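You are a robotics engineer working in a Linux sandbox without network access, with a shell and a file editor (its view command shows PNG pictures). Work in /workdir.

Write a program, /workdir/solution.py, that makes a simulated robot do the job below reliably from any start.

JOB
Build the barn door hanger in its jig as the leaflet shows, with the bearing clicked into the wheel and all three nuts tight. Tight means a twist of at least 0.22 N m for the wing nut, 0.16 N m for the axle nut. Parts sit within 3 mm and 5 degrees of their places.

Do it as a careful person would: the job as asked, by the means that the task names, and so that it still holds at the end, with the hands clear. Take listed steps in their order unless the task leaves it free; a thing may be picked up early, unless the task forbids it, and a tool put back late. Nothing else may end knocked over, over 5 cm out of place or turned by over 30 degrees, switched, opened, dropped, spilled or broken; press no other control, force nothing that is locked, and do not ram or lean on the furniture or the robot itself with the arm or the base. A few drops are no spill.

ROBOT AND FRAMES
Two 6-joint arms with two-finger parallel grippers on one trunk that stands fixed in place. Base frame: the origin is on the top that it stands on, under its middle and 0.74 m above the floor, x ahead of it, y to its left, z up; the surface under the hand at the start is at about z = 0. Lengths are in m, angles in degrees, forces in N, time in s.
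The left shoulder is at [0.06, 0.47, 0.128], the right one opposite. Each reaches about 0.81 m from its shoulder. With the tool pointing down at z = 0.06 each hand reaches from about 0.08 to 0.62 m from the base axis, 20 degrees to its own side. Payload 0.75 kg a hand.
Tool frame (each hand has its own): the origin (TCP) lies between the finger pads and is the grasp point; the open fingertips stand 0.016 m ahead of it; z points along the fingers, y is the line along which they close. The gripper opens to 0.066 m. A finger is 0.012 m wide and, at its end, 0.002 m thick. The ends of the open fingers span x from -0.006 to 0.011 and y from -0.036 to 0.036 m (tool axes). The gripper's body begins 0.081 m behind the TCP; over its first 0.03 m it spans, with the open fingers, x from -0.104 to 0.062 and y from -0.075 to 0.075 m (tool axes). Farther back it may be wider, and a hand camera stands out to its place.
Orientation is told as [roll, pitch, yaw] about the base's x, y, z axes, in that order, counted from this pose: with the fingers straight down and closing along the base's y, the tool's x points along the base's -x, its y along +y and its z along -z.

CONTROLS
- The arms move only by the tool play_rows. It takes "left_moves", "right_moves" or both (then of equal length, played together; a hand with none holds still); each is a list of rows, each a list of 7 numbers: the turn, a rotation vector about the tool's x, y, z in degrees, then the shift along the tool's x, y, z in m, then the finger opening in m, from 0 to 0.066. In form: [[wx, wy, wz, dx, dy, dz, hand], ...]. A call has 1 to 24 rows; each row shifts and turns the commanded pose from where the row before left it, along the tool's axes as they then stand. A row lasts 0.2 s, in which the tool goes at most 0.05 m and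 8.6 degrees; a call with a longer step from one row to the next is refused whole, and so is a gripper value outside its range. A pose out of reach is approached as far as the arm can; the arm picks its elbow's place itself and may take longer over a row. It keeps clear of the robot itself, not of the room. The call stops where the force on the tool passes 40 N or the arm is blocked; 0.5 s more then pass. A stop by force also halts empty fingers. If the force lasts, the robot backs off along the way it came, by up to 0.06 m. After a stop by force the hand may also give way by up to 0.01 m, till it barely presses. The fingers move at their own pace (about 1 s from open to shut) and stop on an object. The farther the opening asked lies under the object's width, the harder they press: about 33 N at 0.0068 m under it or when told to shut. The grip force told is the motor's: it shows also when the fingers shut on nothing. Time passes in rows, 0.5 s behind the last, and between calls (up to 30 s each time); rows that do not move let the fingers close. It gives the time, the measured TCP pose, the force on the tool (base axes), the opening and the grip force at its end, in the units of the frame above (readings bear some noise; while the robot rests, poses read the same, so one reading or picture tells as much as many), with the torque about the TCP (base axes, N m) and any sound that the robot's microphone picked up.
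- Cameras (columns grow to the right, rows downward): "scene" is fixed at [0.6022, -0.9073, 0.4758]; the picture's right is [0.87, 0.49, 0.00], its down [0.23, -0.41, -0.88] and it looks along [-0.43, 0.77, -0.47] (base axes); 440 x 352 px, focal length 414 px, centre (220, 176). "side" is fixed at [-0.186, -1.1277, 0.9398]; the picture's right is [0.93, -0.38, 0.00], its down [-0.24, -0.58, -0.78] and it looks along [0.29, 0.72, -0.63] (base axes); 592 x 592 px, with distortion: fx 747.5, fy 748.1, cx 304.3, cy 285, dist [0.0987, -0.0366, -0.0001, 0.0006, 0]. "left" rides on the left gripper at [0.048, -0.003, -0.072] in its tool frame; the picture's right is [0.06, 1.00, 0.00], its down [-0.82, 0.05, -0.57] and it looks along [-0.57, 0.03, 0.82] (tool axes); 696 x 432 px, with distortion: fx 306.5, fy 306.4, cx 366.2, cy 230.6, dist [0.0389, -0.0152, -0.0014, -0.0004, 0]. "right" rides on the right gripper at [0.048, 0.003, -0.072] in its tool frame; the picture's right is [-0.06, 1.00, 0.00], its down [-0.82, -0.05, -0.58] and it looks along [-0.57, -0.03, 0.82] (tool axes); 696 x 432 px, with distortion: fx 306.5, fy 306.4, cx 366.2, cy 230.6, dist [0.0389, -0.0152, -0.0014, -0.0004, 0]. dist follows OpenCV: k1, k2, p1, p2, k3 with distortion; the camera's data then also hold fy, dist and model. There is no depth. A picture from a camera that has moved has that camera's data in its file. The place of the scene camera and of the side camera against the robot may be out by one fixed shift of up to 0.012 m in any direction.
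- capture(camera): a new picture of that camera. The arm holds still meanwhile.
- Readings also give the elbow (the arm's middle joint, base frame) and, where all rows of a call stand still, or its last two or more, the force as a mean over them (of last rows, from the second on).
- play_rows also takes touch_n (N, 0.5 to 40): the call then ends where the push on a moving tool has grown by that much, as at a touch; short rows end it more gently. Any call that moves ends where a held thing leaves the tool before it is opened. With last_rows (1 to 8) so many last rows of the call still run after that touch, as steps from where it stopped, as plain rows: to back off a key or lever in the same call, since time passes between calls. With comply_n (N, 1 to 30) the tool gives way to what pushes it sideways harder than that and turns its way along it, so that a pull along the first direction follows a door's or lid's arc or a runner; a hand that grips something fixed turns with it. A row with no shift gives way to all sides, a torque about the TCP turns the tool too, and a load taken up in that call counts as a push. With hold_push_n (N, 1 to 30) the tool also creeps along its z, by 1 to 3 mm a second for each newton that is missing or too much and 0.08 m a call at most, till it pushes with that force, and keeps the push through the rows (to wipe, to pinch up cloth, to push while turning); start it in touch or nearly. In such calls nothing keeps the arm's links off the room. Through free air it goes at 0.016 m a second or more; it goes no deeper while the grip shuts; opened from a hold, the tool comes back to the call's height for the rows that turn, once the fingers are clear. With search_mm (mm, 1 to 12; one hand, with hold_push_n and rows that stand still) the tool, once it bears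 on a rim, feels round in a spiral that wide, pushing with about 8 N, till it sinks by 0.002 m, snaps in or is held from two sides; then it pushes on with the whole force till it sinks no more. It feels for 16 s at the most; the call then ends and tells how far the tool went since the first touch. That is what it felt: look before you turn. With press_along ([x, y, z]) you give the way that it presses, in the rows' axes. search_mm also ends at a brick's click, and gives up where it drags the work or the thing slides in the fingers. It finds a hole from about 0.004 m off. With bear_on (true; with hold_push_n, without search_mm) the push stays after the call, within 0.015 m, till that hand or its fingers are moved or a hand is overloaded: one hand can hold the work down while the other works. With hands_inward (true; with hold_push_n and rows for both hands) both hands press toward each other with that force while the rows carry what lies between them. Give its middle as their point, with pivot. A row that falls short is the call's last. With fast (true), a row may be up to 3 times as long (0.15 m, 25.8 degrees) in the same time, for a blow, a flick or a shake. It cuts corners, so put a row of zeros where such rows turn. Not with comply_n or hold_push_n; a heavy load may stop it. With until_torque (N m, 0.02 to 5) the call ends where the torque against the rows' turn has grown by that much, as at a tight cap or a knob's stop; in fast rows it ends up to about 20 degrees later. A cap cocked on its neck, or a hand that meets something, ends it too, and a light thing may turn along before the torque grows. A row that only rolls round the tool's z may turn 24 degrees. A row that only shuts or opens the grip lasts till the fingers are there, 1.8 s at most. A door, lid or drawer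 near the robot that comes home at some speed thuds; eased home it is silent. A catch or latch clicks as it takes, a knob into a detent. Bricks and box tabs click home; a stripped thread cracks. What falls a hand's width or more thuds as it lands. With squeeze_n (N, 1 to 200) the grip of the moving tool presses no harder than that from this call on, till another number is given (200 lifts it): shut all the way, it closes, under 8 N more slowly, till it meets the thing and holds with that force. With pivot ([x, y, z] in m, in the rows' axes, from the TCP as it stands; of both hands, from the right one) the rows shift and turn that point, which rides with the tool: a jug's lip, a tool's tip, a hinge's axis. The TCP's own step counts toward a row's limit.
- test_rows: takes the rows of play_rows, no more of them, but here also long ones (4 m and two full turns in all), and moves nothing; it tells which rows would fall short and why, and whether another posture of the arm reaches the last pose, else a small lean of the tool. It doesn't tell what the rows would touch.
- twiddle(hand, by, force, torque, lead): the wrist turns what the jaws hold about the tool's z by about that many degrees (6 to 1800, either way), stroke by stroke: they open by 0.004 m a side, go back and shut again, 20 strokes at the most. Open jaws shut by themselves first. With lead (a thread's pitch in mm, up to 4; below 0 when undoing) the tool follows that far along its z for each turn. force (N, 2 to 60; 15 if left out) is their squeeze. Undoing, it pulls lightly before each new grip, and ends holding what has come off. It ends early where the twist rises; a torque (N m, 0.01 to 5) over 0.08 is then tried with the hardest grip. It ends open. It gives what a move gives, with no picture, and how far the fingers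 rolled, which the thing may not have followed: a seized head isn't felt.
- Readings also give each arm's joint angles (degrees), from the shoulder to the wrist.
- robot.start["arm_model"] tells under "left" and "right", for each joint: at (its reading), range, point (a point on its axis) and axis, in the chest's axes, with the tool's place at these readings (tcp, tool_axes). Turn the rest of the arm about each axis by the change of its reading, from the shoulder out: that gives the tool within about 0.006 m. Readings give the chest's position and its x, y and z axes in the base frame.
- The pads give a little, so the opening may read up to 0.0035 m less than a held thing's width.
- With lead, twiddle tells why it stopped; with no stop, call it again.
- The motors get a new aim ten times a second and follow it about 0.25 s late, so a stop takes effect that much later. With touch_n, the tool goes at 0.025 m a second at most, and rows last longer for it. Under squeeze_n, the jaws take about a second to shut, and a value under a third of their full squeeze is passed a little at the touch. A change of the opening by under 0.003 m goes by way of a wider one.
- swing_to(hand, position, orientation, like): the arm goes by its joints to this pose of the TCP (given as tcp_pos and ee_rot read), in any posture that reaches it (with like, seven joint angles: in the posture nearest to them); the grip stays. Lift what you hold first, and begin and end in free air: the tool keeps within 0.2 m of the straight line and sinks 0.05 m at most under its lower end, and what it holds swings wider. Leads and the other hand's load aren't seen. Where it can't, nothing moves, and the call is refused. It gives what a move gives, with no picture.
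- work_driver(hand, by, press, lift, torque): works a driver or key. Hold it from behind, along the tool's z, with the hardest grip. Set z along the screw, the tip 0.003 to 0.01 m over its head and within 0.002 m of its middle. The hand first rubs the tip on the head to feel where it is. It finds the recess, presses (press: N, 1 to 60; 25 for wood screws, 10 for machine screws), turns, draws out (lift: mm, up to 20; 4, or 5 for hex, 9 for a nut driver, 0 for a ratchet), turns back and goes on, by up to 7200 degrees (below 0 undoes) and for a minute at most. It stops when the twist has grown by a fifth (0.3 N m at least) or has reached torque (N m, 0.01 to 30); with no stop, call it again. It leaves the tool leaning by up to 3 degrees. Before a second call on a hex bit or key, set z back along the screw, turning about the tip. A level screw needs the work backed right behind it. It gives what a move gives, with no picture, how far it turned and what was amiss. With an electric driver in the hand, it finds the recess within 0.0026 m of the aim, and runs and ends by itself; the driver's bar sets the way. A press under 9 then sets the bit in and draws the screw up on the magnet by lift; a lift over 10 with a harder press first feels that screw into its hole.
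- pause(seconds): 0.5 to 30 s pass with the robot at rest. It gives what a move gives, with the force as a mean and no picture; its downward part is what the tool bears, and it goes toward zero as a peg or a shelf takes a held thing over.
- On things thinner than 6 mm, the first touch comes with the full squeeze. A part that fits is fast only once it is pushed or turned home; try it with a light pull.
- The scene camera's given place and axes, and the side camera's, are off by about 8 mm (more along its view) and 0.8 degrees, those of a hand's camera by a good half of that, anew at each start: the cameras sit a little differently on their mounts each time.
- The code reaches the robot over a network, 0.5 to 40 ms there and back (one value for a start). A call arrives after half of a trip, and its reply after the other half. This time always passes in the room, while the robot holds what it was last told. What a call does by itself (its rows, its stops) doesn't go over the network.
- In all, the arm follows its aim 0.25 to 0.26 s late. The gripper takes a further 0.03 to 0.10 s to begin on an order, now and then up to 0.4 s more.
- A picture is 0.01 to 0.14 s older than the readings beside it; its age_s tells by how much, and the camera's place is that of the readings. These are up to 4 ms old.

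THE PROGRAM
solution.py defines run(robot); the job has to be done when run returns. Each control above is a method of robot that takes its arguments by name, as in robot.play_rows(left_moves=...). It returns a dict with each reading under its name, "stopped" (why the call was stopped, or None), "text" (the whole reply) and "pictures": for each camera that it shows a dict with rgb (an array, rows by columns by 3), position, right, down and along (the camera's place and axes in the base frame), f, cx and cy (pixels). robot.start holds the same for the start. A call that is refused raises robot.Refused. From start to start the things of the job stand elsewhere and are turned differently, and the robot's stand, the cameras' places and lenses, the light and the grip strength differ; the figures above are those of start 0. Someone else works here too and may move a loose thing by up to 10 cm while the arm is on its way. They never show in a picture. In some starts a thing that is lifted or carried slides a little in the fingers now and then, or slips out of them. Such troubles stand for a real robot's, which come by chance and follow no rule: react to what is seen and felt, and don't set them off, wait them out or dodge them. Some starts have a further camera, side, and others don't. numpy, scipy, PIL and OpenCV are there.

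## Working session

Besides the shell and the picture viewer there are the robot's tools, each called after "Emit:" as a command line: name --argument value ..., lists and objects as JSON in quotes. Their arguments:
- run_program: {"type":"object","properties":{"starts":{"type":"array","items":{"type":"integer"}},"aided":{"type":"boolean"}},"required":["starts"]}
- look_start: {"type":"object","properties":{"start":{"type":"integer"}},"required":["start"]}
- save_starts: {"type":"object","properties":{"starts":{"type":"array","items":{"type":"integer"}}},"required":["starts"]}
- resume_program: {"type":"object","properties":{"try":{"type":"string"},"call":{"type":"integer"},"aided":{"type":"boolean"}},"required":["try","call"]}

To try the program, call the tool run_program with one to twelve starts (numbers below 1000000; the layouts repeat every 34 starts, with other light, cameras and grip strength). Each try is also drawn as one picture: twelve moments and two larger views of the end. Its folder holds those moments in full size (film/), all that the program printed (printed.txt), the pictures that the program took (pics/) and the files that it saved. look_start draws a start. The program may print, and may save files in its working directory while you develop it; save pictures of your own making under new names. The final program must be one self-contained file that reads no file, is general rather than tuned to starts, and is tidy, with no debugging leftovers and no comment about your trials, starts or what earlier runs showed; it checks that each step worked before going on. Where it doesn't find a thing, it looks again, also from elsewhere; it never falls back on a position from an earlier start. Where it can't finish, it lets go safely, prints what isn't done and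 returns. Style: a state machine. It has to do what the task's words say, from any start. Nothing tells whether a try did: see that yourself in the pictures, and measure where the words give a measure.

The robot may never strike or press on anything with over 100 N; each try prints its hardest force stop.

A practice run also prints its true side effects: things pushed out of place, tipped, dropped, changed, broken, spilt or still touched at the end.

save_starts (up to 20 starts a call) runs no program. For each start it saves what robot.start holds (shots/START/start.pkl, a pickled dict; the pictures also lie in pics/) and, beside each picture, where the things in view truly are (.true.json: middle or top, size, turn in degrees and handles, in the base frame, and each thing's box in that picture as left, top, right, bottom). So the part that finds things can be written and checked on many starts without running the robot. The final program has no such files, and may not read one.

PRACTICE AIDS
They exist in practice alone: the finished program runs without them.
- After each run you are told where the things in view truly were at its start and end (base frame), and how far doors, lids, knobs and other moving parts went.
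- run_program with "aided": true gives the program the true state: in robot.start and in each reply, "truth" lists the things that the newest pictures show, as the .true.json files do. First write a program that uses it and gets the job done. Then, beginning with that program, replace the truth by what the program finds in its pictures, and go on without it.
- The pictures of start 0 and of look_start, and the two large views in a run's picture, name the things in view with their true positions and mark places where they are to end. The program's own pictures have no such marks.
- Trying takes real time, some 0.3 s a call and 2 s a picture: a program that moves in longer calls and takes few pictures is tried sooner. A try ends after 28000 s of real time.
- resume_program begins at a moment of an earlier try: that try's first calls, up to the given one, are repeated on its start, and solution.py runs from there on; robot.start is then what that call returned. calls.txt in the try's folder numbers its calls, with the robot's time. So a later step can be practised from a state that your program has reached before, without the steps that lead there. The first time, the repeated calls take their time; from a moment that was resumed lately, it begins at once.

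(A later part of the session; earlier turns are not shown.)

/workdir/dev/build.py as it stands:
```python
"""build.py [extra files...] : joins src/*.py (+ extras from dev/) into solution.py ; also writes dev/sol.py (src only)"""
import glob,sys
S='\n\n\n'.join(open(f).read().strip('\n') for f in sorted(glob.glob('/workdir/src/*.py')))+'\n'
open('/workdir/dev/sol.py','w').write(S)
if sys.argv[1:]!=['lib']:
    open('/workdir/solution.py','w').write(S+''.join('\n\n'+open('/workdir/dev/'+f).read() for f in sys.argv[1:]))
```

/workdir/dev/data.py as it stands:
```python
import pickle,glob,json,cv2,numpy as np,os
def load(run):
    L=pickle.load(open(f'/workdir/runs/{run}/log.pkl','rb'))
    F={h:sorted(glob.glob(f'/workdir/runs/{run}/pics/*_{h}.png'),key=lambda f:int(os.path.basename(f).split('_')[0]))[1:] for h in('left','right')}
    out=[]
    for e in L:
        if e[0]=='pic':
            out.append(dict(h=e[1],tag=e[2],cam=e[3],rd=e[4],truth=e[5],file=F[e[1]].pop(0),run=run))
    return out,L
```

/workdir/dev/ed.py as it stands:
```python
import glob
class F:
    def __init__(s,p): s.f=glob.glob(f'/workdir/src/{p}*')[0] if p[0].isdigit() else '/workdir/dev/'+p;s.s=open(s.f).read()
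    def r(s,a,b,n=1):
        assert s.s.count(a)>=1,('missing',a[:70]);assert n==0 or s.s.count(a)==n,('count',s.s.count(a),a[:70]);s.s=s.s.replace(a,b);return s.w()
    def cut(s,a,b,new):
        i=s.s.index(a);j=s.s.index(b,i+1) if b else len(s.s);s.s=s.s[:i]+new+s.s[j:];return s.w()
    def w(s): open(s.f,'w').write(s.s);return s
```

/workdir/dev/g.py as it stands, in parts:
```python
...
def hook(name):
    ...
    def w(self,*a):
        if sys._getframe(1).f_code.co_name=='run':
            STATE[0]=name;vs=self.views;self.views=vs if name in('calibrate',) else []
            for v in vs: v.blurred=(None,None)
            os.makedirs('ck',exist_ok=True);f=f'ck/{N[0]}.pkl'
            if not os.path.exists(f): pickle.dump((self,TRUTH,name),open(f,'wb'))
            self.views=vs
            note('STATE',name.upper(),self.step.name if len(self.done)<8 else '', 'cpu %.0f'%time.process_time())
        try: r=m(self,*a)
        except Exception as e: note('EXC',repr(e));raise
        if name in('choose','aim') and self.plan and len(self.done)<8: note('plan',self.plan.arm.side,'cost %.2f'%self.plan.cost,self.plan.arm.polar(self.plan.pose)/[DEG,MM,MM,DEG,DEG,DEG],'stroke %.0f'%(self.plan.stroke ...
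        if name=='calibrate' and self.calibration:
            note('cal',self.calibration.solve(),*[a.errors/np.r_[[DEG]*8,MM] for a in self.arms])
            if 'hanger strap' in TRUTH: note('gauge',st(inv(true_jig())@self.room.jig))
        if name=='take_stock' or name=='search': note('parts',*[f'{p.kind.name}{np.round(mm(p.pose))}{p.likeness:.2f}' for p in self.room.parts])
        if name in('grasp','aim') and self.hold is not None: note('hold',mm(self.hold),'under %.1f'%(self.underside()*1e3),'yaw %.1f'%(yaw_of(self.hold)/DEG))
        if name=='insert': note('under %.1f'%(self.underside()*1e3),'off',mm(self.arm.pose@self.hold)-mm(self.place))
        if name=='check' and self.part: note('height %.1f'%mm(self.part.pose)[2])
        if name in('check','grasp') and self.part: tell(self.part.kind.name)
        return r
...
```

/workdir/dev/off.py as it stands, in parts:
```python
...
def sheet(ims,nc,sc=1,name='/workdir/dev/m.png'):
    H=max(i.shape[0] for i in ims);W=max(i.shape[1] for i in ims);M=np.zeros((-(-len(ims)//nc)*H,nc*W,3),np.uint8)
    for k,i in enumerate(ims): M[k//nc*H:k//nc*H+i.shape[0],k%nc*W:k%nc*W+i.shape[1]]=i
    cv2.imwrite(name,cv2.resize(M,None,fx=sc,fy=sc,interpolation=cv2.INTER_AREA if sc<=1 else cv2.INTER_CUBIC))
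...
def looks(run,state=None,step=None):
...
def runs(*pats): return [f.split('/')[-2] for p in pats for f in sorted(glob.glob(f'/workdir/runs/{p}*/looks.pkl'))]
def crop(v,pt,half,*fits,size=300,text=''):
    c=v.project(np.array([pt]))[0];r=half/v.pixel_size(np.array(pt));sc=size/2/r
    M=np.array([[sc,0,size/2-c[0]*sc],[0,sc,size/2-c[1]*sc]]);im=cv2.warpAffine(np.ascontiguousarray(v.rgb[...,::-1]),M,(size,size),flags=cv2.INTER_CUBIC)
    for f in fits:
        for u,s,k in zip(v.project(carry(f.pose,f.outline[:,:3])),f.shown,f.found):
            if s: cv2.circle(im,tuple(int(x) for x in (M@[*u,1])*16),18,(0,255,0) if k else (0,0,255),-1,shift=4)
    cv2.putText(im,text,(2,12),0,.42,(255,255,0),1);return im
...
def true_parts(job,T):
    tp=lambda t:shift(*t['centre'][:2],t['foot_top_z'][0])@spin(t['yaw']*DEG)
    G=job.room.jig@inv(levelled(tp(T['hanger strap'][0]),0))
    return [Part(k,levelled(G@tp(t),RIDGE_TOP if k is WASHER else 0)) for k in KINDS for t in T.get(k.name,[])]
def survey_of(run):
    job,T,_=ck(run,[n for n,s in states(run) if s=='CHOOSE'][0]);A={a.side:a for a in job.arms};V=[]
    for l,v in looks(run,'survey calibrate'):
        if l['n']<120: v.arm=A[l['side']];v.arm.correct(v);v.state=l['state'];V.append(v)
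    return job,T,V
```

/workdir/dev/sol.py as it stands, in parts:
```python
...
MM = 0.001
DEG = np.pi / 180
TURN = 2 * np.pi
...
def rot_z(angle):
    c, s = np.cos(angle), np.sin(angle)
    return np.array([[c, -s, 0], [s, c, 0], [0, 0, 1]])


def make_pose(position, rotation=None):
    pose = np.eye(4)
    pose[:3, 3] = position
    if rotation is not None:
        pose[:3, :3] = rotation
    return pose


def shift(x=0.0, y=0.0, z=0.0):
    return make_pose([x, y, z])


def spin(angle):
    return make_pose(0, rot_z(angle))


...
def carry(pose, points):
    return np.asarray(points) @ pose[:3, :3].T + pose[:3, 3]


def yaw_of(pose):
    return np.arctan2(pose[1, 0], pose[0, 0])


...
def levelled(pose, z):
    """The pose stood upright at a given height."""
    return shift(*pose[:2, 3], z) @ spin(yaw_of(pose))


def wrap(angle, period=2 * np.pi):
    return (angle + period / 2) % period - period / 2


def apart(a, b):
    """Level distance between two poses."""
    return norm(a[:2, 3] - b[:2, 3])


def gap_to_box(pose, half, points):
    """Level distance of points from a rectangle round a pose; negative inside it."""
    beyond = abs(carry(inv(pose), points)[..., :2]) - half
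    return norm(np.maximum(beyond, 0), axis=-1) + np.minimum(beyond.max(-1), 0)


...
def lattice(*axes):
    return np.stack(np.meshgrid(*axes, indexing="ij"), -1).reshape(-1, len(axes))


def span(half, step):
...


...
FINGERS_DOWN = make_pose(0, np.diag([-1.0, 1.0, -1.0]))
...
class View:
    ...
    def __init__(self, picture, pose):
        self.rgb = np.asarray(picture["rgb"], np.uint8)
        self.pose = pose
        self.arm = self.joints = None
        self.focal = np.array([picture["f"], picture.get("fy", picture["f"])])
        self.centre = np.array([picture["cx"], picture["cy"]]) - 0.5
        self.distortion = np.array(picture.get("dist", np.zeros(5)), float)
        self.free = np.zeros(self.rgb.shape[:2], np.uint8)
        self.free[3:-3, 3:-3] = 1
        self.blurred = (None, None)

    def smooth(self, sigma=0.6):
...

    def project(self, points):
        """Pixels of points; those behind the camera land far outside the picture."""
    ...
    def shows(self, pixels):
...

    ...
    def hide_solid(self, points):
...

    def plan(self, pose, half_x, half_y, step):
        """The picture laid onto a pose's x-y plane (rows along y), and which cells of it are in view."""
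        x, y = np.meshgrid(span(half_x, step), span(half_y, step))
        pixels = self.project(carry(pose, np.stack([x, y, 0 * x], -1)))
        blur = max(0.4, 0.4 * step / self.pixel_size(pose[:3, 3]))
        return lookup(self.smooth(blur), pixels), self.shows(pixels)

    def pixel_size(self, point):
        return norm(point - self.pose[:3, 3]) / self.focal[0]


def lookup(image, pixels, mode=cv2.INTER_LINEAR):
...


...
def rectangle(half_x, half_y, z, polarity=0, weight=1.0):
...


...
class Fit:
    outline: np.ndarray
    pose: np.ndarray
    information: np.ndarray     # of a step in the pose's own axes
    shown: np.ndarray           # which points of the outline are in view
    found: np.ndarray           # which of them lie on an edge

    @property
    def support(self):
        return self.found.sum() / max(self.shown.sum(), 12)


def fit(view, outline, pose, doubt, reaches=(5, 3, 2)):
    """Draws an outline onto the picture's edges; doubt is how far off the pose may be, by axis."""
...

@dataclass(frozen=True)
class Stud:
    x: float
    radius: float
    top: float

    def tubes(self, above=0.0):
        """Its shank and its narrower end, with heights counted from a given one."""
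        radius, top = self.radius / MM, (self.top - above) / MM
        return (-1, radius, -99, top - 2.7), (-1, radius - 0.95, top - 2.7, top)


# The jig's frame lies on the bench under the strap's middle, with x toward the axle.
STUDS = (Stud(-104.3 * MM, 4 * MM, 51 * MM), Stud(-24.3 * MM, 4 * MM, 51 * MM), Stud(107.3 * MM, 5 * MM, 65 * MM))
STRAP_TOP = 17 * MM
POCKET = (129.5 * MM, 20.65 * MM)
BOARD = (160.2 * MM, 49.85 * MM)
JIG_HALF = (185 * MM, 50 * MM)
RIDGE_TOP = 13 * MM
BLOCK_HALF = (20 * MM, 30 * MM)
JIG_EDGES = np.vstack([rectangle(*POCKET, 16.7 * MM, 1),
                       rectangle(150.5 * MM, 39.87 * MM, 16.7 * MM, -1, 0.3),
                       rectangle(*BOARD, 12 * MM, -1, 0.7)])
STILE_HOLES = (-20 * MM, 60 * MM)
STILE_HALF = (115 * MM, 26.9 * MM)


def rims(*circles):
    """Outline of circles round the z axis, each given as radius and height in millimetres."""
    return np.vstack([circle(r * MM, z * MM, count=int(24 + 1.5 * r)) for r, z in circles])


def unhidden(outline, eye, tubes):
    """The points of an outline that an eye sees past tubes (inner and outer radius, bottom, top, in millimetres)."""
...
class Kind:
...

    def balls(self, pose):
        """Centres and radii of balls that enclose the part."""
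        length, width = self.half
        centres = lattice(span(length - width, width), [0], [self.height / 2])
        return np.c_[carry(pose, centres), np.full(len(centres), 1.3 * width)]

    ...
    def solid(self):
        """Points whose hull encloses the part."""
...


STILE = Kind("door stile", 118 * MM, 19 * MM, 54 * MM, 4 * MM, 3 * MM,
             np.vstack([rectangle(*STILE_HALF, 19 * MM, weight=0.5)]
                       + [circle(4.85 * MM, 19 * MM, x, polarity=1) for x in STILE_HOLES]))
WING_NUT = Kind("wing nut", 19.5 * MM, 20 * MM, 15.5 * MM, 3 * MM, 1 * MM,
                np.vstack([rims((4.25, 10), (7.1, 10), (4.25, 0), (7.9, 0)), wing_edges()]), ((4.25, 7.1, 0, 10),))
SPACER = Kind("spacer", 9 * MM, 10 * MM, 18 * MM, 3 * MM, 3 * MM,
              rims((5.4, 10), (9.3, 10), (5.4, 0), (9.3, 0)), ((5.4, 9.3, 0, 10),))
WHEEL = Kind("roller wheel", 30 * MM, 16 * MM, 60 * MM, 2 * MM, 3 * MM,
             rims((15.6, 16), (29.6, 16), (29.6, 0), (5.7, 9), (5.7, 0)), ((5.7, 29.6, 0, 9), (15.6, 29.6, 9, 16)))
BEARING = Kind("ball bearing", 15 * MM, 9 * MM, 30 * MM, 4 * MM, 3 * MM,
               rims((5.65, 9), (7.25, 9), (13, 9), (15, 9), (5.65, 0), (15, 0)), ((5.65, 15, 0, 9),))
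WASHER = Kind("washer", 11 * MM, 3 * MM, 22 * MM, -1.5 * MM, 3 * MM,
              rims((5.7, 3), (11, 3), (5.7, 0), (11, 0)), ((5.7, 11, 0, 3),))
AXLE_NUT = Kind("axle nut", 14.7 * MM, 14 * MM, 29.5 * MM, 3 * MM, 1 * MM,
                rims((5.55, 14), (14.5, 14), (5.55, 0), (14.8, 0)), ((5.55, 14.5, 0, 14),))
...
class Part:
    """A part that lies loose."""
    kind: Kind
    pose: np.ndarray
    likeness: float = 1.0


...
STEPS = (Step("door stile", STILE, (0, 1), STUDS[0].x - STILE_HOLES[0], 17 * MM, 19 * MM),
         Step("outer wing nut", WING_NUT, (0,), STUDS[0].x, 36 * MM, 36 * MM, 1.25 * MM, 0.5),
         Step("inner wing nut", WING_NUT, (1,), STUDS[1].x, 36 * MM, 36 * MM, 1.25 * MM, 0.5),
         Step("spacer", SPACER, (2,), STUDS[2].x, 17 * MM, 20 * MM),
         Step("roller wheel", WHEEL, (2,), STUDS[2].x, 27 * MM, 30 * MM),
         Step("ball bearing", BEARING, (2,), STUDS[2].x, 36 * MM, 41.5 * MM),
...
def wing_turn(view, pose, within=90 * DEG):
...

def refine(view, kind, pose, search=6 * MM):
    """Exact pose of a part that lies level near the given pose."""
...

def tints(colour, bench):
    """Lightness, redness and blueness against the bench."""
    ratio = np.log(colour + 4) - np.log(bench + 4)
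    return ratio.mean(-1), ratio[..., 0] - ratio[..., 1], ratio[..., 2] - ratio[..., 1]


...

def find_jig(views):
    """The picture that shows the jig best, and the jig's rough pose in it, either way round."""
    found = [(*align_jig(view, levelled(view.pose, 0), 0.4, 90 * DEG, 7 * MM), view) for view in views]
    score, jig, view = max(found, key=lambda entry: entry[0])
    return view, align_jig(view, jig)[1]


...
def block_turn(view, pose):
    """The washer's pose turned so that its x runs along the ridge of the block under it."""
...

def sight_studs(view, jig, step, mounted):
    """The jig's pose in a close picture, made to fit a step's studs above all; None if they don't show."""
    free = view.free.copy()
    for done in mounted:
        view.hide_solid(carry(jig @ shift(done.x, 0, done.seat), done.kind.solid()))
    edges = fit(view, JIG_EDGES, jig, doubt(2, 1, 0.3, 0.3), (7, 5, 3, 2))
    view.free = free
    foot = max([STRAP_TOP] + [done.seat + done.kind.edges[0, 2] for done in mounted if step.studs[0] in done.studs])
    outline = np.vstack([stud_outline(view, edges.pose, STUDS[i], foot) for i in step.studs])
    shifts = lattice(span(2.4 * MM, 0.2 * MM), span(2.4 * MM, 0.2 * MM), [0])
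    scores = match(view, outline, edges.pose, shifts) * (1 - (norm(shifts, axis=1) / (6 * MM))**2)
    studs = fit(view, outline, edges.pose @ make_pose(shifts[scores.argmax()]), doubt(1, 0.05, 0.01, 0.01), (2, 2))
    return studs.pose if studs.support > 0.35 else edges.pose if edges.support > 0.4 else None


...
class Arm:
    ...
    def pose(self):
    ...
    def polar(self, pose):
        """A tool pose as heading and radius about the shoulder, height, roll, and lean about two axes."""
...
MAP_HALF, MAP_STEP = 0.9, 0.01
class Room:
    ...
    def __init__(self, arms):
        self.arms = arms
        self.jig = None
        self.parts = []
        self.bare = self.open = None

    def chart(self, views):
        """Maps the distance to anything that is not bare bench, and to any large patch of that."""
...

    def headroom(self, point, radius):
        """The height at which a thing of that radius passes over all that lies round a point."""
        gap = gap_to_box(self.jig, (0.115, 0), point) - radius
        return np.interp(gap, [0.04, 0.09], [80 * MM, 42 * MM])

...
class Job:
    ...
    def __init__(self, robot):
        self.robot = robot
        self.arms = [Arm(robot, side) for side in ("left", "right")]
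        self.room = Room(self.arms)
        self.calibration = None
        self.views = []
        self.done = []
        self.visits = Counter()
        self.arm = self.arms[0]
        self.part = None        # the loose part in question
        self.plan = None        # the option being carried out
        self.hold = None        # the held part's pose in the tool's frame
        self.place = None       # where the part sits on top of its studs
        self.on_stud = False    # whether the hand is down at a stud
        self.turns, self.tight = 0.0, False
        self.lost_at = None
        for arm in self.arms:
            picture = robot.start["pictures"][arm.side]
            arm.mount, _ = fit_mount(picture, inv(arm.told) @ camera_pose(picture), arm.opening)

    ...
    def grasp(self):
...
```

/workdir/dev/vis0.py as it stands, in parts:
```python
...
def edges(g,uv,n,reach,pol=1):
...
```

View /workdir/dev/m.png

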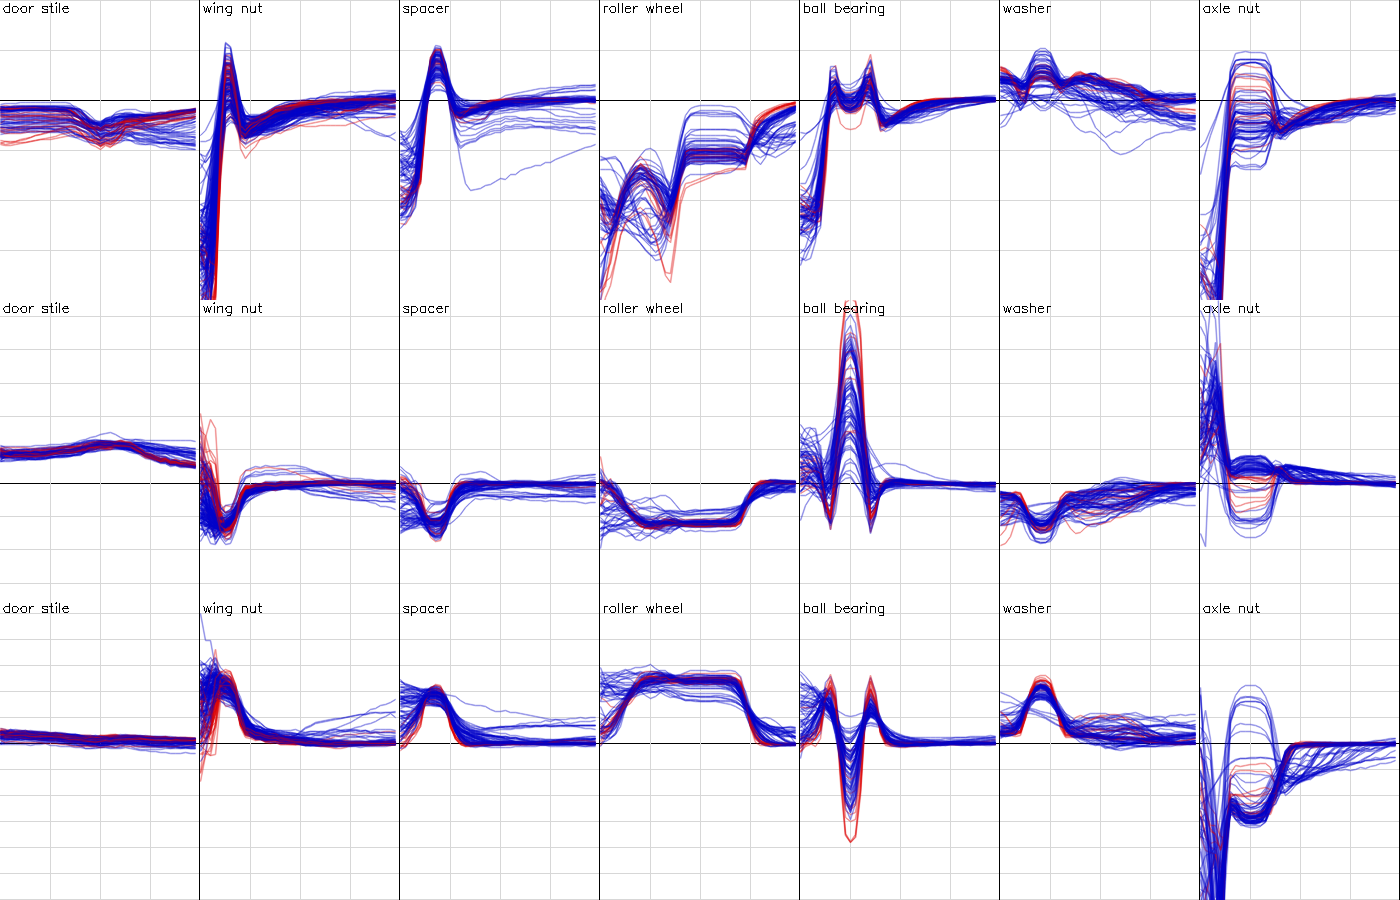

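```bash
cd /workdir/dev && cat > e3.py <<'EOF'
from ed import F
f=F('40')
f.cut('def tints(colour','def find_jig(','''def tints(view):
    """Lightness, redness and blueness of each pixel against the bench round it."""
    if view.tints is None:
        ratio = np.log(view.smooth(0.5) + 4) - np.log(np.float32(view.arm.bench) + 4)
        tint = np.dstack([ratio.mean(-1), ratio[..., 0] - ratio[..., 1], ratio[..., 2] - ratio[..., 1]])
        bare = np.float32((abs(tint) < [0.6, 0.05, 0.08]).all(-1) & (tint[..., 0] < 0.3) & (view.free > 0))
        total, count = (cv2.blur(cv2.blur(layer, (91, 91)), (61, 61)) for layer in (tint * bare[..., None], bare))
        view.tints = tint - total / (count[..., None] + 0.03)
    return view.tints


def colour_test(*ranges):
    """A test of how well tints keep to ranges of lightness, redness and blueness, from 0 to 1."""
    low, high = np.float32(ranges).T
    softness = np.float32([0.1, 0.025, 0.04])
    return lambda tint: np.exp(-np.square((tint - np.clip(tint, low, high)) / softness).sum(-1))


def other_than(test):
    return lambda tint: 1 - test(tint)


def either(*tests):
    return lambda tint: np.max([test(tint) for test in tests], 0)


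ANY = (-9, 9)
BENCH = colour_test((-0.35, 0.3), (-0.04, 0.04), (-0.06, 0.06))
HOLE = colour_test((-9, -0.6), ANY, ANY)
SHADE = colour_test((-9, -0.12), ANY, ANY)
PALE = colour_test((0.14, 9), (-0.3, 0.02), ANY)
STEEL = colour_test((-0.35, 9), (-0.25, -0.06), (0.14, 0.4))
WHITE = colour_test((0.12, 9), (-0.25, -0.06), (0.12, 0.4))
BLACK = colour_test((-2, -0.2), (-0.22, -0.06), (0.14, 0.4))
ORANGE = colour_test((-0.5, 0.5), (0.1, 0.9), (-0.6, 0.1))
BRASS = colour_test((-0.9, 0.6), (-0.2, 0.11), (-0.5, -0.15))
WALNUT = colour_test((-0.8, 0.05), (0.065, 0.17), (-0.03, 0.09))

# What a part looks like from above: rings (from, to, in millimetres) and the colour of each.
LOOKS = {STILE: ((0, 22, WALNUT), (38, 44, other_than(WALNUT))),
         WING_NUT: ((0, 3, HOLE), (5, 7, STEEL), (8.5, 10.5, SHADE), (11, 15, other_than(either(STEEL, BLACK)))),
         SPACER: ((0, 3.5, SHADE), (6.3, 8.6, WHITE), (11.5, 17, other_than(STEEL))),
         WHEEL: ((8, 15, BLACK), (17, 28, BLACK), (33, 38, other_than(BLACK))),
         BEARING: ((0, 3.5, SHADE), (8.7, 11.5, ORANGE), (14, 18, other_than(ORANGE))),
         WASHER: ((0, 4, other_than(either(STEEL, HOLE))), (7, 10, STEEL), (13, 17, other_than(STEEL))),
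         AXLE_NUT: ((0, 3.5, HOLE), (7, 13, either(BRASS, PALE)), (17, 22, other_than(either(BRASS, PALE))))}
WASHER_ON_BLOCK = ((7, 10, STEEL), (0, 18, other_than(SHADE)), (13, 20, PALE), (38, 44, other_than(PALE)))


def likeness(tint, shown, step, rings, length=0.0):
    """For each cell of a plan, how well the rings fit round it; with a length they are long rectangles."""
    scores = 1.0
    for inner, outer, test in rings:
        x, y = np.meshgrid(span(length + outer * MM, step), span(outer * MM, step))
        radius = (np.maximum(abs(x) - length, abs(y)) if length else np.hypot(x, y)) / MM
        ring = np.float32((inner <= radius) & (radius <= outer))
        hits, seen = (cv2.filter2D(np.float32(layer), -1, ring / ring.sum(), borderType=cv2.BORDER_CONSTANT)
                      for layer in (test(tint) * shown, shown))
        scores = scores * np.maximum(hits, 0) / np.maximum(seen, 0.2 if length else 0.6)
    return scores


def bare_bench(view, pose, half, step):
    tint, shown = view.plan(pose, half, half, step, tints(view))
    return shown & (BENCH(tint) > 0.5)


''')
v=F('20')
v.r('self.arm = self.joints = None','self.arm = self.joints = self.tints = None')
v.cut('    def plan(self','    def pixel_size','''    def plan(self, pose, half_x, half_y, step, image=None):
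        """The picture laid onto a pose's x-y plane (rows along y), and which cells of it are in view."""
        x, y = np.meshgrid(span(half_x, step), span(half_y, step))
        pixels = self.project(carry(pose, np.stack([x, y, 0 * x], -1)))
        if image is None:
            image = self.smooth(max(0.4, 0.4 * step / self.pixel_size(pose[:3, 3])))
        return lookup(image, pixels), self.shows(pixels)

''')
EOF
python3 e3.py; cat > t10.py <<'EOF'
from off import *
RES={};FA={}
for run in runs('021','022'):
    job,T,V=survey_of(run);TP=true_parts(job,T);t0=time.time();best={};fal={}
    for v in V:
        if v.state!='survey': continue
        P=levelled(v.pose,.01);st=.0015;tint,sh=v.plan(P,.55,.4,st,tints(v));x,y=np.meshgrid(span(.55,st),span(.4,st));W=carry(P,np.stack([x,y,0*x],-1))
        rr=np.min([norm((W-a.shoulder)[...,:2],axis=-1) for a in job.arms],0);okk=(rr<.78)&(rr>.1)
        for k,rings in list(LOOKS.items())[1:]+[('blk',WASHER_ON_BLOCK)]:
            S=likeness(tint,sh,st,rings)*okk;nm=getattr(k,'name',k)
            for i,p in enumerate(TP):
                if p.kind is k or (k=='blk' and p.kind is WASHER):
                    d=norm((W-p.pose[:3,3])[...,:2],axis=-1)
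                    if (d<.008).any(): best[nm,i]=max(best.get((nm,i),0),S[d<.008].max())
                    S=S*(d>p.kind.radius+.005)
            j=np.unravel_index(S.argmax(),S.shape)
            if S[j]>fal.get(nm,(-1,))[0]: fal[nm]=(S[j],crop(v,W[j],.045,size=86,text='%.2f'%S[j]))
    for (nm,i),s in best.items(): RES.setdefault(nm,[]).append(s)
    for nm,f in fal.items(): FA.setdefault(nm,[]).append(f)
print(time.time()-t0)
for nm in RES: print(nm,np.array(RES[nm]))
sheet([f[1] for nm in FA for f in FA[nm]],16)
EOF
time python3 t10.py
```

```text
16.01601529121399
wing nut [0.86 0.87 0.89 0.79 0.72 0.86 0.75 0.92 0.86 0.87 0.79 0.83 0.79 0.89 0.79 0.83 0.69 0.88 0.77 0.91 0.79 0.83 0.88 0.86 0.81 0.78 0.88 0.86 0.88 0.86 0.75 0.85]
roller wheel [1. 1. 1. 1. 1. 1. 1. 1. 1. 1. 1. 1. 1. 1. 1. 1.]
axle nut [1.   1.   0.96 0.95 1.   1.   0.99 1.   0.96 0.98 1.   0.99 1.   1.   1.   1.  ]
spacer [1.   0.98 1.   1.   1.   1.   0.97 1.   1.   1.   0.95 1.   1.   1.   1.   1.  ]
washer [1.   1.   0.97 0.99 1.   0.99 0.68 0.93 0.98 0.86 0.96 0.58 0.75 1.   0.63 0.99]
blk [0.73 0.74 0.78 0.81 0.72 0.7  0.73 0.73 0.79 0.74 0.7  0.63 0.75 0.75 0.76 0.76]
ball bearing [1.   0.96 1.   1.   0.96 1.   0.95 1.   1.   1.   1.   0.96 1.   1.   1.   1.  ]
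real	4m34.603s
user	4m31.508s
sys	0m1.421s
```

View /workdir/dev/m.png

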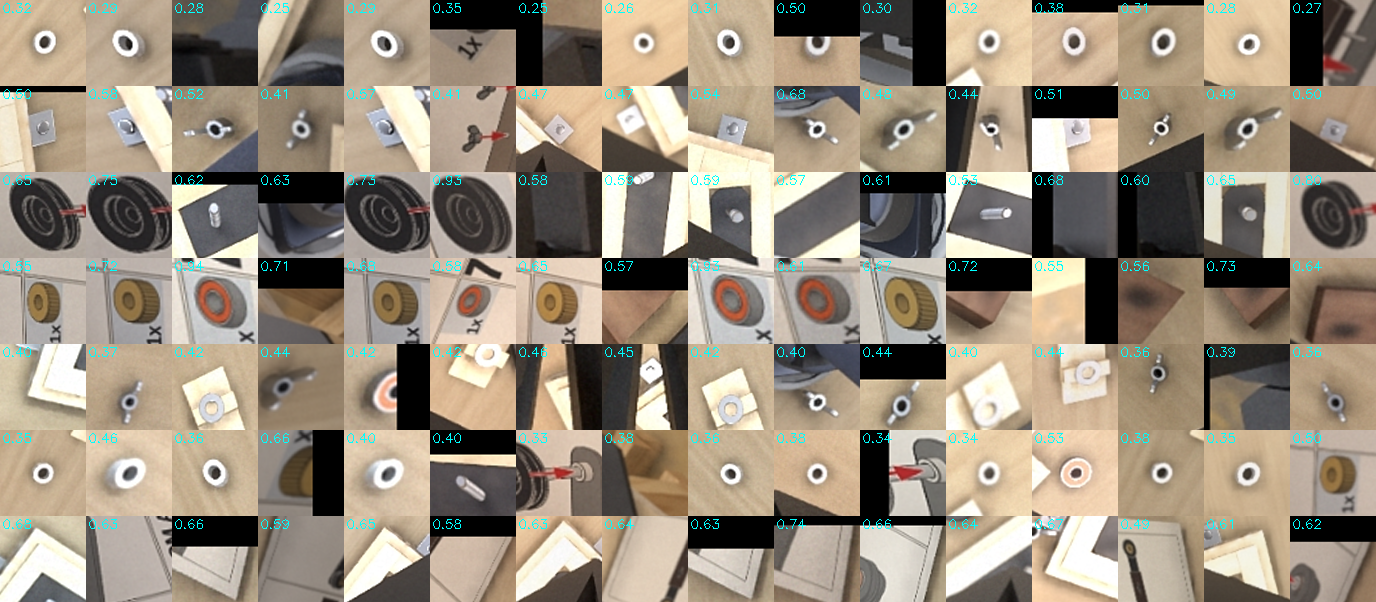

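```bash
cd /workdir/dev && cat > e3.py <<'EOF'
from ed import F
f=F('40')
f.cut('# What a part looks like','def bare_bench(','''
@dataclass(frozen=True)
class Look:
    """How a part looks from above: rings (from and to in millimetres, colour), and the likeness it must reach."""
    kind: Kind
    par: float
    rings: tuple

    def likeness(self, plans, step, turn=0.0, least_seen=0.6):
        """For each cell of some plans of one area, how well the rings fit round it. The stile's are rectangles."""
        length = STILE_HALF[0] - STILE_HALF[1] if self.kind is STILE else 0
        shown, scores = np.any([shown for _, shown in plans], 0), 1.0
        for inner, outer, test in self.rings:
            cells = np.stack(np.meshgrid(*[span(length + 1.4 * outer * MM, step)] * 2), -1) @ rot_z(turn)[:2, :2]
            radius = ((abs(cells) - [length, 0]).max(-1) if length else norm(cells, axis=-1)) / MM
            ring = np.float32((inner <= radius) & (radius <= outer))
            hits, seen = (cv2.filter2D(np.float32(layer), -1, ring / ring.sum(), borderType=cv2.BORDER_CONSTANT)
                          for layer in (np.max([test(tint) * free for tint, free in plans], 0), shown))
            scores = scores * np.maximum(hits, 0) / np.maximum(seen, least_seen)
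        return scores


STILE_LOOK = Look(STILE, 0.55, ((0, 24, WALNUT), (34, 44, other_than(WALNUT))))
LOOKS = (Look(WING_NUT, 0.45, ((0, 3, HOLE), (5, 7, STEEL), (8.5, 10.5, SHADE), (11, 15, other_than(STEEL, BLACK)))),
         Look(SPACER, 0.7, ((0, 3.5, SHADE), (6.3, 8.6, WHITE), (11.5, 17, other_than(STEEL)))),
         Look(WHEEL, 0.72, ((8, 15, BLACK), (17, 28, BLACK), (33, 38, other_than(BLACK)))),
         Look(BEARING, 0.5, ((0, 3.5, SHADE), (8.7, 11.5, ORANGE), (13.2, 14.8, RIM))),
         Look(WASHER, 0.55, ((0, 4, other_than(STEEL, HOLE)), (7, 10, STEEL), (13, 17, other_than(STEEL)))),
         Look(WASHER, 0.55, ((0, 18, other_than(SHADE)), (7, 10, STEEL), (13, 20, PALE), (38, 44, other_than(PALE)))),
         Look(AXLE_NUT, 0.65, ((0, 3.5, HOLE), (7, 13, either(BRASS, PALE)), (17, 22, other_than(BRASS, PALE)))))


''')
f.cut('def other_than(test)','ANY = ','''def either(*tests):
    return lambda tint: np.max([test(tint) for test in tests], 0)


def other_than(*tests):
    return lambda tint: 1 - either(*tests)(tint)


''')
f.r('WHITE = colour','RIM = colour_test((-0.1, 9), (-0.25, 0.05), (0.05, 0.4))\nWHITE = colour')
f.r('def sight_studs(','''def peaks(scores, par, middle, step):
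    """Score and place of each local best in a plan's scores that reaches par."""
    cells = np.argwhere((scores >= cv2.dilate(scores, np.ones((15, 15)))) & (scores >= par))
    return [(scores[row, column], carry(middle, np.r_[column - scores.shape[1] // 2, row - scores.shape[0] // 2, 0] * step))
            for row, column in cells]


def stile_sightings(views):
    middle, step, sightings = shift(z=STILE.height), 6 * MM, []
    plans = [view.plan(middle, MAP_HALF, MAP_HALF, step, tints(view)) for view in views]
    best = np.argmax([WALNUT(tint) * shown + shown for tint, shown in plans], 0)
    tint, shown = (np.array(layers)[(best, *np.indices(best.shape))] for layers in zip(*plans))
    for turn in np.arange(0, np.pi, 5 * DEG):
        for score, point in peaks(STILE_LOOK.likeness([(tint, shown)], step, turn, 0.9), STILE_LOOK.par, middle, step):
            pose = shift(*point[:2]) @ spin(turn)
            view = max(views, key=lambda one: one.shows(one.project(carry(pose, STILE.edges[:, :3]))).mean())
            sightings.append((score, view, Part(STILE, pose)))
    return sightings


def round_sightings(view, room, kinds):
    """Parts other than the stile that a picture seems to show on the jig or amid bare bench."""
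    middle, step, sightings = levelled(view.pose, 10 * MM), 1.5 * MM, []
    plan = view.plan(middle, 0.55, 0.4, step, tints(view))
    for look in (look for look in LOOKS if look.kind in kinds):
        for score, point in peaks(look.likeness([plan], step), look.par, middle, step):
            pose = room.resting_place(view, point, look.kind)
            tint, shown = view.plan(make_pose(point), 0.05, 0.05, 5 * MM, tints(view))
            on_jig = room.surface(pose[:3, 3]) > 0
            if on_jig or BENCH(tint)[shown].mean() > 0.3:
                sightings.append((score - 100 * view.pixel_size(point) - 0.15 * on_jig, view, Part(look.kind, pose)))
    return sightings


def turned_as_seen(view, part):
    """A part's pose with the turn that a picture shows, where that matters to the grasp."""
    if part.kind is STILE:
        fits = [refine(view, STILE, part.pose @ spin(turn), 12 * MM) for turn in (0, np.pi)]
        return levelled(min(fits, key=lambda found: hole_lightness(view, found.pose)).pose, part.pose[2, 3])
    if part.kind is WING_NUT:
        return wing_turn(view, part.pose)
    return block_turn(view, part.pose) if part.pose[2, 3] == RIDGE_TOP else part.pose


def hole_lightness(view, stile):
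    """Lightness of a stile at its holes against that where they would be if it lay the other way round."""
    places = lattice([*STILE_HOLES, *np.negative(STILE_HOLES)], span(2 * MM, 1 * MM), [STILE.height])
    pixels = view.project(carry(stile, places))
    light, shown = lookup(tints(view), pixels)[:, 0], view.shows(pixels)
    light = np.where(shown, light - np.max(light * shown - 9 * ~shown), 0)
    return light[:10].mean() - light[10:].mean()


def find_parts(views, room, kinds):
    """The likeliest loose parts within reach, as many of each kind as are listed."""
    sightings = stile_sightings(views) if STILE in kinds else []
    for view in views:
        sightings += round_sightings(view, room, kinds)
    parts = []
    for _, view, part in sorted(sightings, key=lambda sighting: -sighting[0]):
        wanted = sum(other.kind is part.kind for other in parts) < kinds.count(part.kind)
        taken = parts + [other for other in room.phantoms if other.kind is part.kind]
        if (wanted and all(apart(part.pose, other.pose) > 15 * MM for other in taken)
                and any(0.1 < arm.polar(part.pose @ FINGERS_DOWN)[1] < 0.75 for arm in room.arms)):
            parts.append(Part(part.kind, turned_as_seen(view, part)))
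    return parts


def find_close(view, part):
    """Exact pose of a part in a close picture; None unless it lies near where it was."""
    kind, z = part.kind, part.pose[2, 3]
    if kind is STILE:
        pose = turned_as_seen(view, part)
        plan = view.plan(pose @ shift(z=kind.height), 0.15, 0.06, 3 * MM, tints(view))
        scores = STILE_LOOK.likeness([plan], 3 * MM, least_seen=0.2)
        return pose if scores.flat[scores.size // 2] > 0.8 and hole_lightness(view, pose) < -0.2 else None
    middle, step = part.pose @ shift(z=kind.face), 0.7 * MM
    plan = view.plan(middle, 70 * MM, 70 * MM, step, tints(view))
    seen = [peak for look in LOOKS if look.kind is kind
            for peak in peaks(look.likeness([plan], step), 0.85 * look.par, middle, step)
            if norm(peak[1] - middle[:3, 3]) < 25 * MM]
    if not seen:
        return None
    point = max(seen, key=lambda peak: peak[0])[1]
    heights = (RIDGE_TOP, 0) if kind is WASHER and z in (RIDGE_TOP, 0) else (z,)
    fits = {z: refine(view, kind, shift(*view.behind(point, z + kind.face)[:2], z) @ spin(yaw_of(part.pose))) for z in heights}
    z = max(fits, key=lambda height: fits[height].support)
    if fits[z].support < 0.2:
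        return None
    pose = levelled(fits[z].pose, z)
    return block_turn(view, pose) if z == RIDGE_TOP else pose


def hide_mounted(view, jig, mounted):
    for done in mounted:
        view.hide_solid(carry(jig @ shift(done.x, 0, done.seat), done.kind.solid()))


def sight_studs(''')
f.r('''    for done in mounted:
        view.hide_solid(carry(jig @ shift(done.x, 0, done.seat), done.kind.solid()))
    edges''','''    hide_mounted(view, jig, mounted)
    edges''').r('done.kind.edges[0, 2]','done.kind.face')
v=F('20')
v.r('''    def pixel_size(self''','''    def behind(self, point, z):
        """Where the line of sight through a point meets a height."""
        ray = point - self.pose[:3, 3]
        return point + ray * (z - point[2]) / ray[2]

    def pixel_size(self''')
t=F('30')
t.r('''    def balls(self''','''    @property
    def face(self):
        """Height of the face round its hole."""
        return self.edges[0, 2]

    def balls(self''').r('    likeness: float = 1.0\n','')
r=F('60')
r.r('''        self.parts = []
''','''        self.parts = []
        self.phantoms = []      # where a close look has found no such part
        self.mounted = []       # the steps that are done
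''')
r.r('''    def headroom(self''','''    def surface(self, point):
        """Height of what a loose part would lie on."""
        layers = [(self.jig, BOARD, 12 * MM), (self.jig, FRAME, STRAP_TOP)]
        layers += [(self.jig @ shift(step.x), STILE_HALF, step.seat + STILE.height) for step in self.mounted[:1]]
        return max([0] + [z for pose, half, z in layers if gap_to_box(pose, half, point) < 0])

    def resting_place(self, view, point, kind):
        """Pose of a part whose face is seen in line with a point."""
        for z in (STRAP_TOP + STILE.height, STRAP_TOP, 12 * MM, RIDGE_TOP if kind is WASHER else 0):
            place = view.behind(point, z + kind.face)
            if self.surface(place) > z - 0.5 * MM:
                break
        return shift(*place[:2], z)

    def headroom(self''')
t=F('30')
t.r('BOARD = (160','FRAME = (150.5 * MM, 39.87 * MM)\nBOARD = (160').r('rectangle(150.5 * MM, 39.87 * MM, 16.7','rectangle(*FRAME, 16.7')
j=F('70')
j.r('        self.done = []\n','        self.done = self.room.mounted\n')
F('g.py').r('{p.likeness:.2f}','')
EOF
python3 e3.py; cat > t10.py <<'EOF'
from off import *
for run in runs(*sys.argv[1:]):
    job,T,V=survey_of(run);TP=true_parts(job,T);t0=time.time();R=job.room;R.phantoms=[];R.mounted=[]
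    P=find_parts([v for v in V if v.state=='survey'],R,[s.kind for s in STEPS]);out=[]
    for p in TP:
        c=[q for q in P if q.kind is p.kind]
        if not c: out.append(p.kind.name[:6]+':NONE');continue
        q=min(c,key=lambda q:apart(q.pose,p.pose));per={STILE:TURN,WING_NUT:np.pi}.get(p.kind)
        out.append('%s:%.0f'%(p.kind.name[:2],apart(q.pose,p.pose)*1e3)+('/%.0f'%(wrap(yaw_of(q.pose)-yaw_of(p.pose),per)/DEG) if per else '/%.0f'%(wrap(yaw_of(q.pose)-yaw_of(R.jig)-np.pi/2,np.pi)/DEG) if p.kind is WASHER else ''))
    print(run,len(P),' '.join(out),'%.0fs'%(time.time()-t0),flush=True)
EOF
(python3 t10.py 021 022_start2 022_start3 > a.txt 2>&1 & sleep 2; python3 t10.py 022_start1 022_start7 022_start8; wait; cat a.txt)
```

```text
022_start1 8 do:0/0 wi:2/0 wi:1/1 sp:0 ro:1 ba:1 wa:1/0 ax:1 17s
022_start10 8 do:2/-0 wi:2/-0 wi:0/-0 sp:1 ro:1 ba:0 wa:0/1 ax:0 17s
022_start11 8 do:1/0 wi:1/1 wi:1/-0 sp:1 ro:2 ba:1 wa:2/1 ax:3 17s
022_start13 8 do:1/0 wi:2/1 wi:2/4 sp:1 ro:1 ba:2 wa:2/-1 ax:1 17s
022_start17 8 do:3/-0 wi:1/0 wi:5/-1 sp:3 ro:1 ba:1 wa:0/1 ax:2 18s
022_start19 8 do:3/0 wi:1/16 wi:1/1 sp:1 ro:2 ba:2 wa:1/-1 ax:2 18s
022_start7 8 do:1/0 wi:1/-0 wi:3/-0 sp:4 ro:4 ba:4 wa:5/1 ax:3 18s
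022_start8 8 do:0/-0 wi:2/-1 wi:0/1 sp:2 ro:2 ba:0 wa:1/-1 ax:1 18s
021_start0 8 do:2/1 wi:0/1 wi:0/-0 sp:1 ro:1 ba:3 wa:2/-0 ax:0 17s
021_start1 8 do:1/0 wi:2/0 wi:1/1 sp:1 ro:1 ba:2 wa:1/0 ax:1 17s
021_start17 8 do:2/-0 wi:1/0 wi:3/-1 sp:2 ro:2 ba:2 wa:0/-1 ax:2 18s
021_start29 8 do:1/-0 wi:1/1 wi:3/9 sp:1 ro:0 ba:2 wa:2/-1 ax:3 17s
022_start2 8 do:2/0 wi:2/-1 wi:2/1 sp:3 ro:2 ba:3 wa:2/0 ax:3 17s
022_start23 8 do:1/-0 wi:2/0 wi:1/1 sp:0 ro:1 ba:1 wa:3/0 ax:1 18s
022_start31 8 do:437/159 wi:1/0 wi:0/0 sp:1 ro:2 ba:1 wa:2/1 ax:4 17s
022_start34 8 do:0/0 wi:1/1 wi:1/-0 sp:1 ro:3 ba:3 wa:1/-0 ax:1 18s
```

```bash
cd /workdir/dev && cat > t11.py <<'EOF'
from off import *
import sol
ims={};LAST=[];PK=[]
_r=sol.refine
def rf(*a,**k): f=_r(*a,**k);LAST.append(f);return f
sol.refine=rf
_l=Look.likeness
def lk(s,*a,**k): S=_l(s,*a,**k);c=np.array(S.shape)//2;PK.append(S.flat[S.size//2] if s.kind is STILE else S[c[0]-25:c[0]+25,c[1]-25:c[1]+25].max());return S
Look.likeness=lk
for run in runs(*sys.argv[1:]):
    seen=Counter()
    for l,v in looks(run,'approach'):
        seen[l['step']]+=1
        if seen[l['step']]>2: continue
        k=STEPS[l['step']].kind;LAST.clear();PK.clear();P=find_close(v,Part(k,l['part']))
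        t=run.split('start')[1]+' '+'/'.join('%.2f'%p for p in PK)+' s'+'/'.join('%.2f'%f.support for f in LAST)+(' h%.1f'%hole_lightness(v,P) if k is STILE and P is not None else '')+(' NO' if P is None else '')
        F=[min(LAST,key=lambda f:norm(f.pose-P))] if P is not None else LAST[:1]
        ims.setdefault(k.name,[]).append((P is not None,max(PK),t,crop(v,l['part'][:3,3]+[0,0,k.face],k.radius*.9+.012,*F,size=170,text=t)))
O=[]
for n,L in ims.items():
    L.sort(key=lambda x:x[:2]);print(n,len(L),'; '.join(x[2] for x in L));O+=([x[3] for x in L]+[L[0][3]*0]*8)[:8]
sheet(O,8)
EOF
python3 t11.py 021 022
```

```text
door stile 20 29 0.03 s0.17/0.16 NO; 31 0.25 s0.79/0.59 NO; 0 0.72 s0.84/0.60 NO; 2 0.77 s0.77/0.52 NO; 13 0.79 s0.80/0.65 NO; 23 0.83 s0.81/0.57 h-2.5; 7 0.86 s0.24/0.24 h-1.0; 34 0.92 s0.90/0.58 h-1.8; 29 0.93 s0.78/0.56 h-1.9; 17 0.93 s0.79/0.62 h-2.3; 1 0.94 s0.77/0.48 h-1.9; 1 0.94 s0.79/0.59 h-1.8; 8 0.95 s0.83/0.53 h-2.0; 19 0.95 s0.83/0.37 h-2.1; 7 0.95 s0.55/0.32 h-0.6; 10 0.97 s0.70/0.50 h-1.9; 17 0.97 s0.70/0.31 h-0.8; 17 0.98 s0.79/0.41 h-1.1; 17 0.98 s0.64/0.38 h-1.1; 11 0.98 s0.84/0.48 h-0.7
wing nut 33 10 0.00 s NO; 17 0.00 s NO; 31 0.09 s NO; 31 0.10 s NO; 0 0.70 s0.75; 10 0.70 s0.62; 34 0.79 s0.72; 1 0.79 s0.72; 31 0.80 s0.65; 1 0.80 s0.64; 29 0.81 s0.59; 29 0.82 s0.61; 17 0.82 s0.65; 11 0.83 s0.71; 11 0.83 s0.70; 13 0.83 s0.71; 2 0.83 s0.69; 8 0.83 s0.69; 1 0.83 s0.65; 0 0.84 s0.62; 34 0.84 s0.67; 8 0.84 s0.59; 1 0.84 s0.57; 13 0.84 s0.69; 19 0.84 s0.71; 23 0.85 s0.75; 23 0.85 s0.74; 10 0.85 s0.68; 2 0.85 s0.70; 19 0.86 s0.69; 19 0.86 s0.66; 13 0.87 s0.61; 17 0.87 s0.53
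spacer 11 17 1.00 s0.86; 0 1.00 s0.78; 2 1.00 s0.79; 1 1.00 s0.83; 10 1.00 s0.84; 13 1.00 s0.71; 23 1.00 s0.54; 29 1.00 s0.80; 11 1.00 s0.79; 19 1.00 s0.79; 34 1.00 s0.79
roller wheel 11 0 0.94 s0.60; 34 0.96 s0.64; 19 0.98 s0.44; 29 0.99 s0.60; 17 0.99 s0.54; 11 1.00 s0.57; 1 1.00 s0.63; 10 1.00 s0.61; 13 1.00 s0.53; 2 1.00 s0.48; 23 1.00 s0.56
ball bearing 11 17 0.97 s0.72; 19 0.99 s0.70; 0 0.99 s0.78; 11 1.00 s0.77; 2 1.00 s0.75; 13 1.00 s0.67; 29 1.00 s0.64; 23 1.00 s0.72; 1 1.00 s0.74; 10 1.00 s0.76; 34 1.00 s0.67
washer 10 11 0.59/0.65 s0.64/0.34; 23 0.65/0.67 s0.51/0.33; 19 0.88/0.67 s0.59/0.38; 13 0.88/0.67 s0.50/0.34; 17 0.92/0.57 s0.51/0.41; 2 0.98/0.66 s0.53/0.35; 1 1.00/0.65 s0.58/0.37; 0 1.00/0.61 s0.58/0.34; 29 1.00/0.66 s0.48/0.31; 34 1.00/0.66 s0.48/0.25
axle nut 10 0 0.92 s0.76; 1 0.94 s0.78; 34 0.95 s0.76; 2 0.96 s0.81; 23 0.96 s0.68; 19 0.96 s0.71; 29 0.97 s0.52; 13 0.97 s0.55; 17 0.98 s0.68; 11 0.99 s0.64
```

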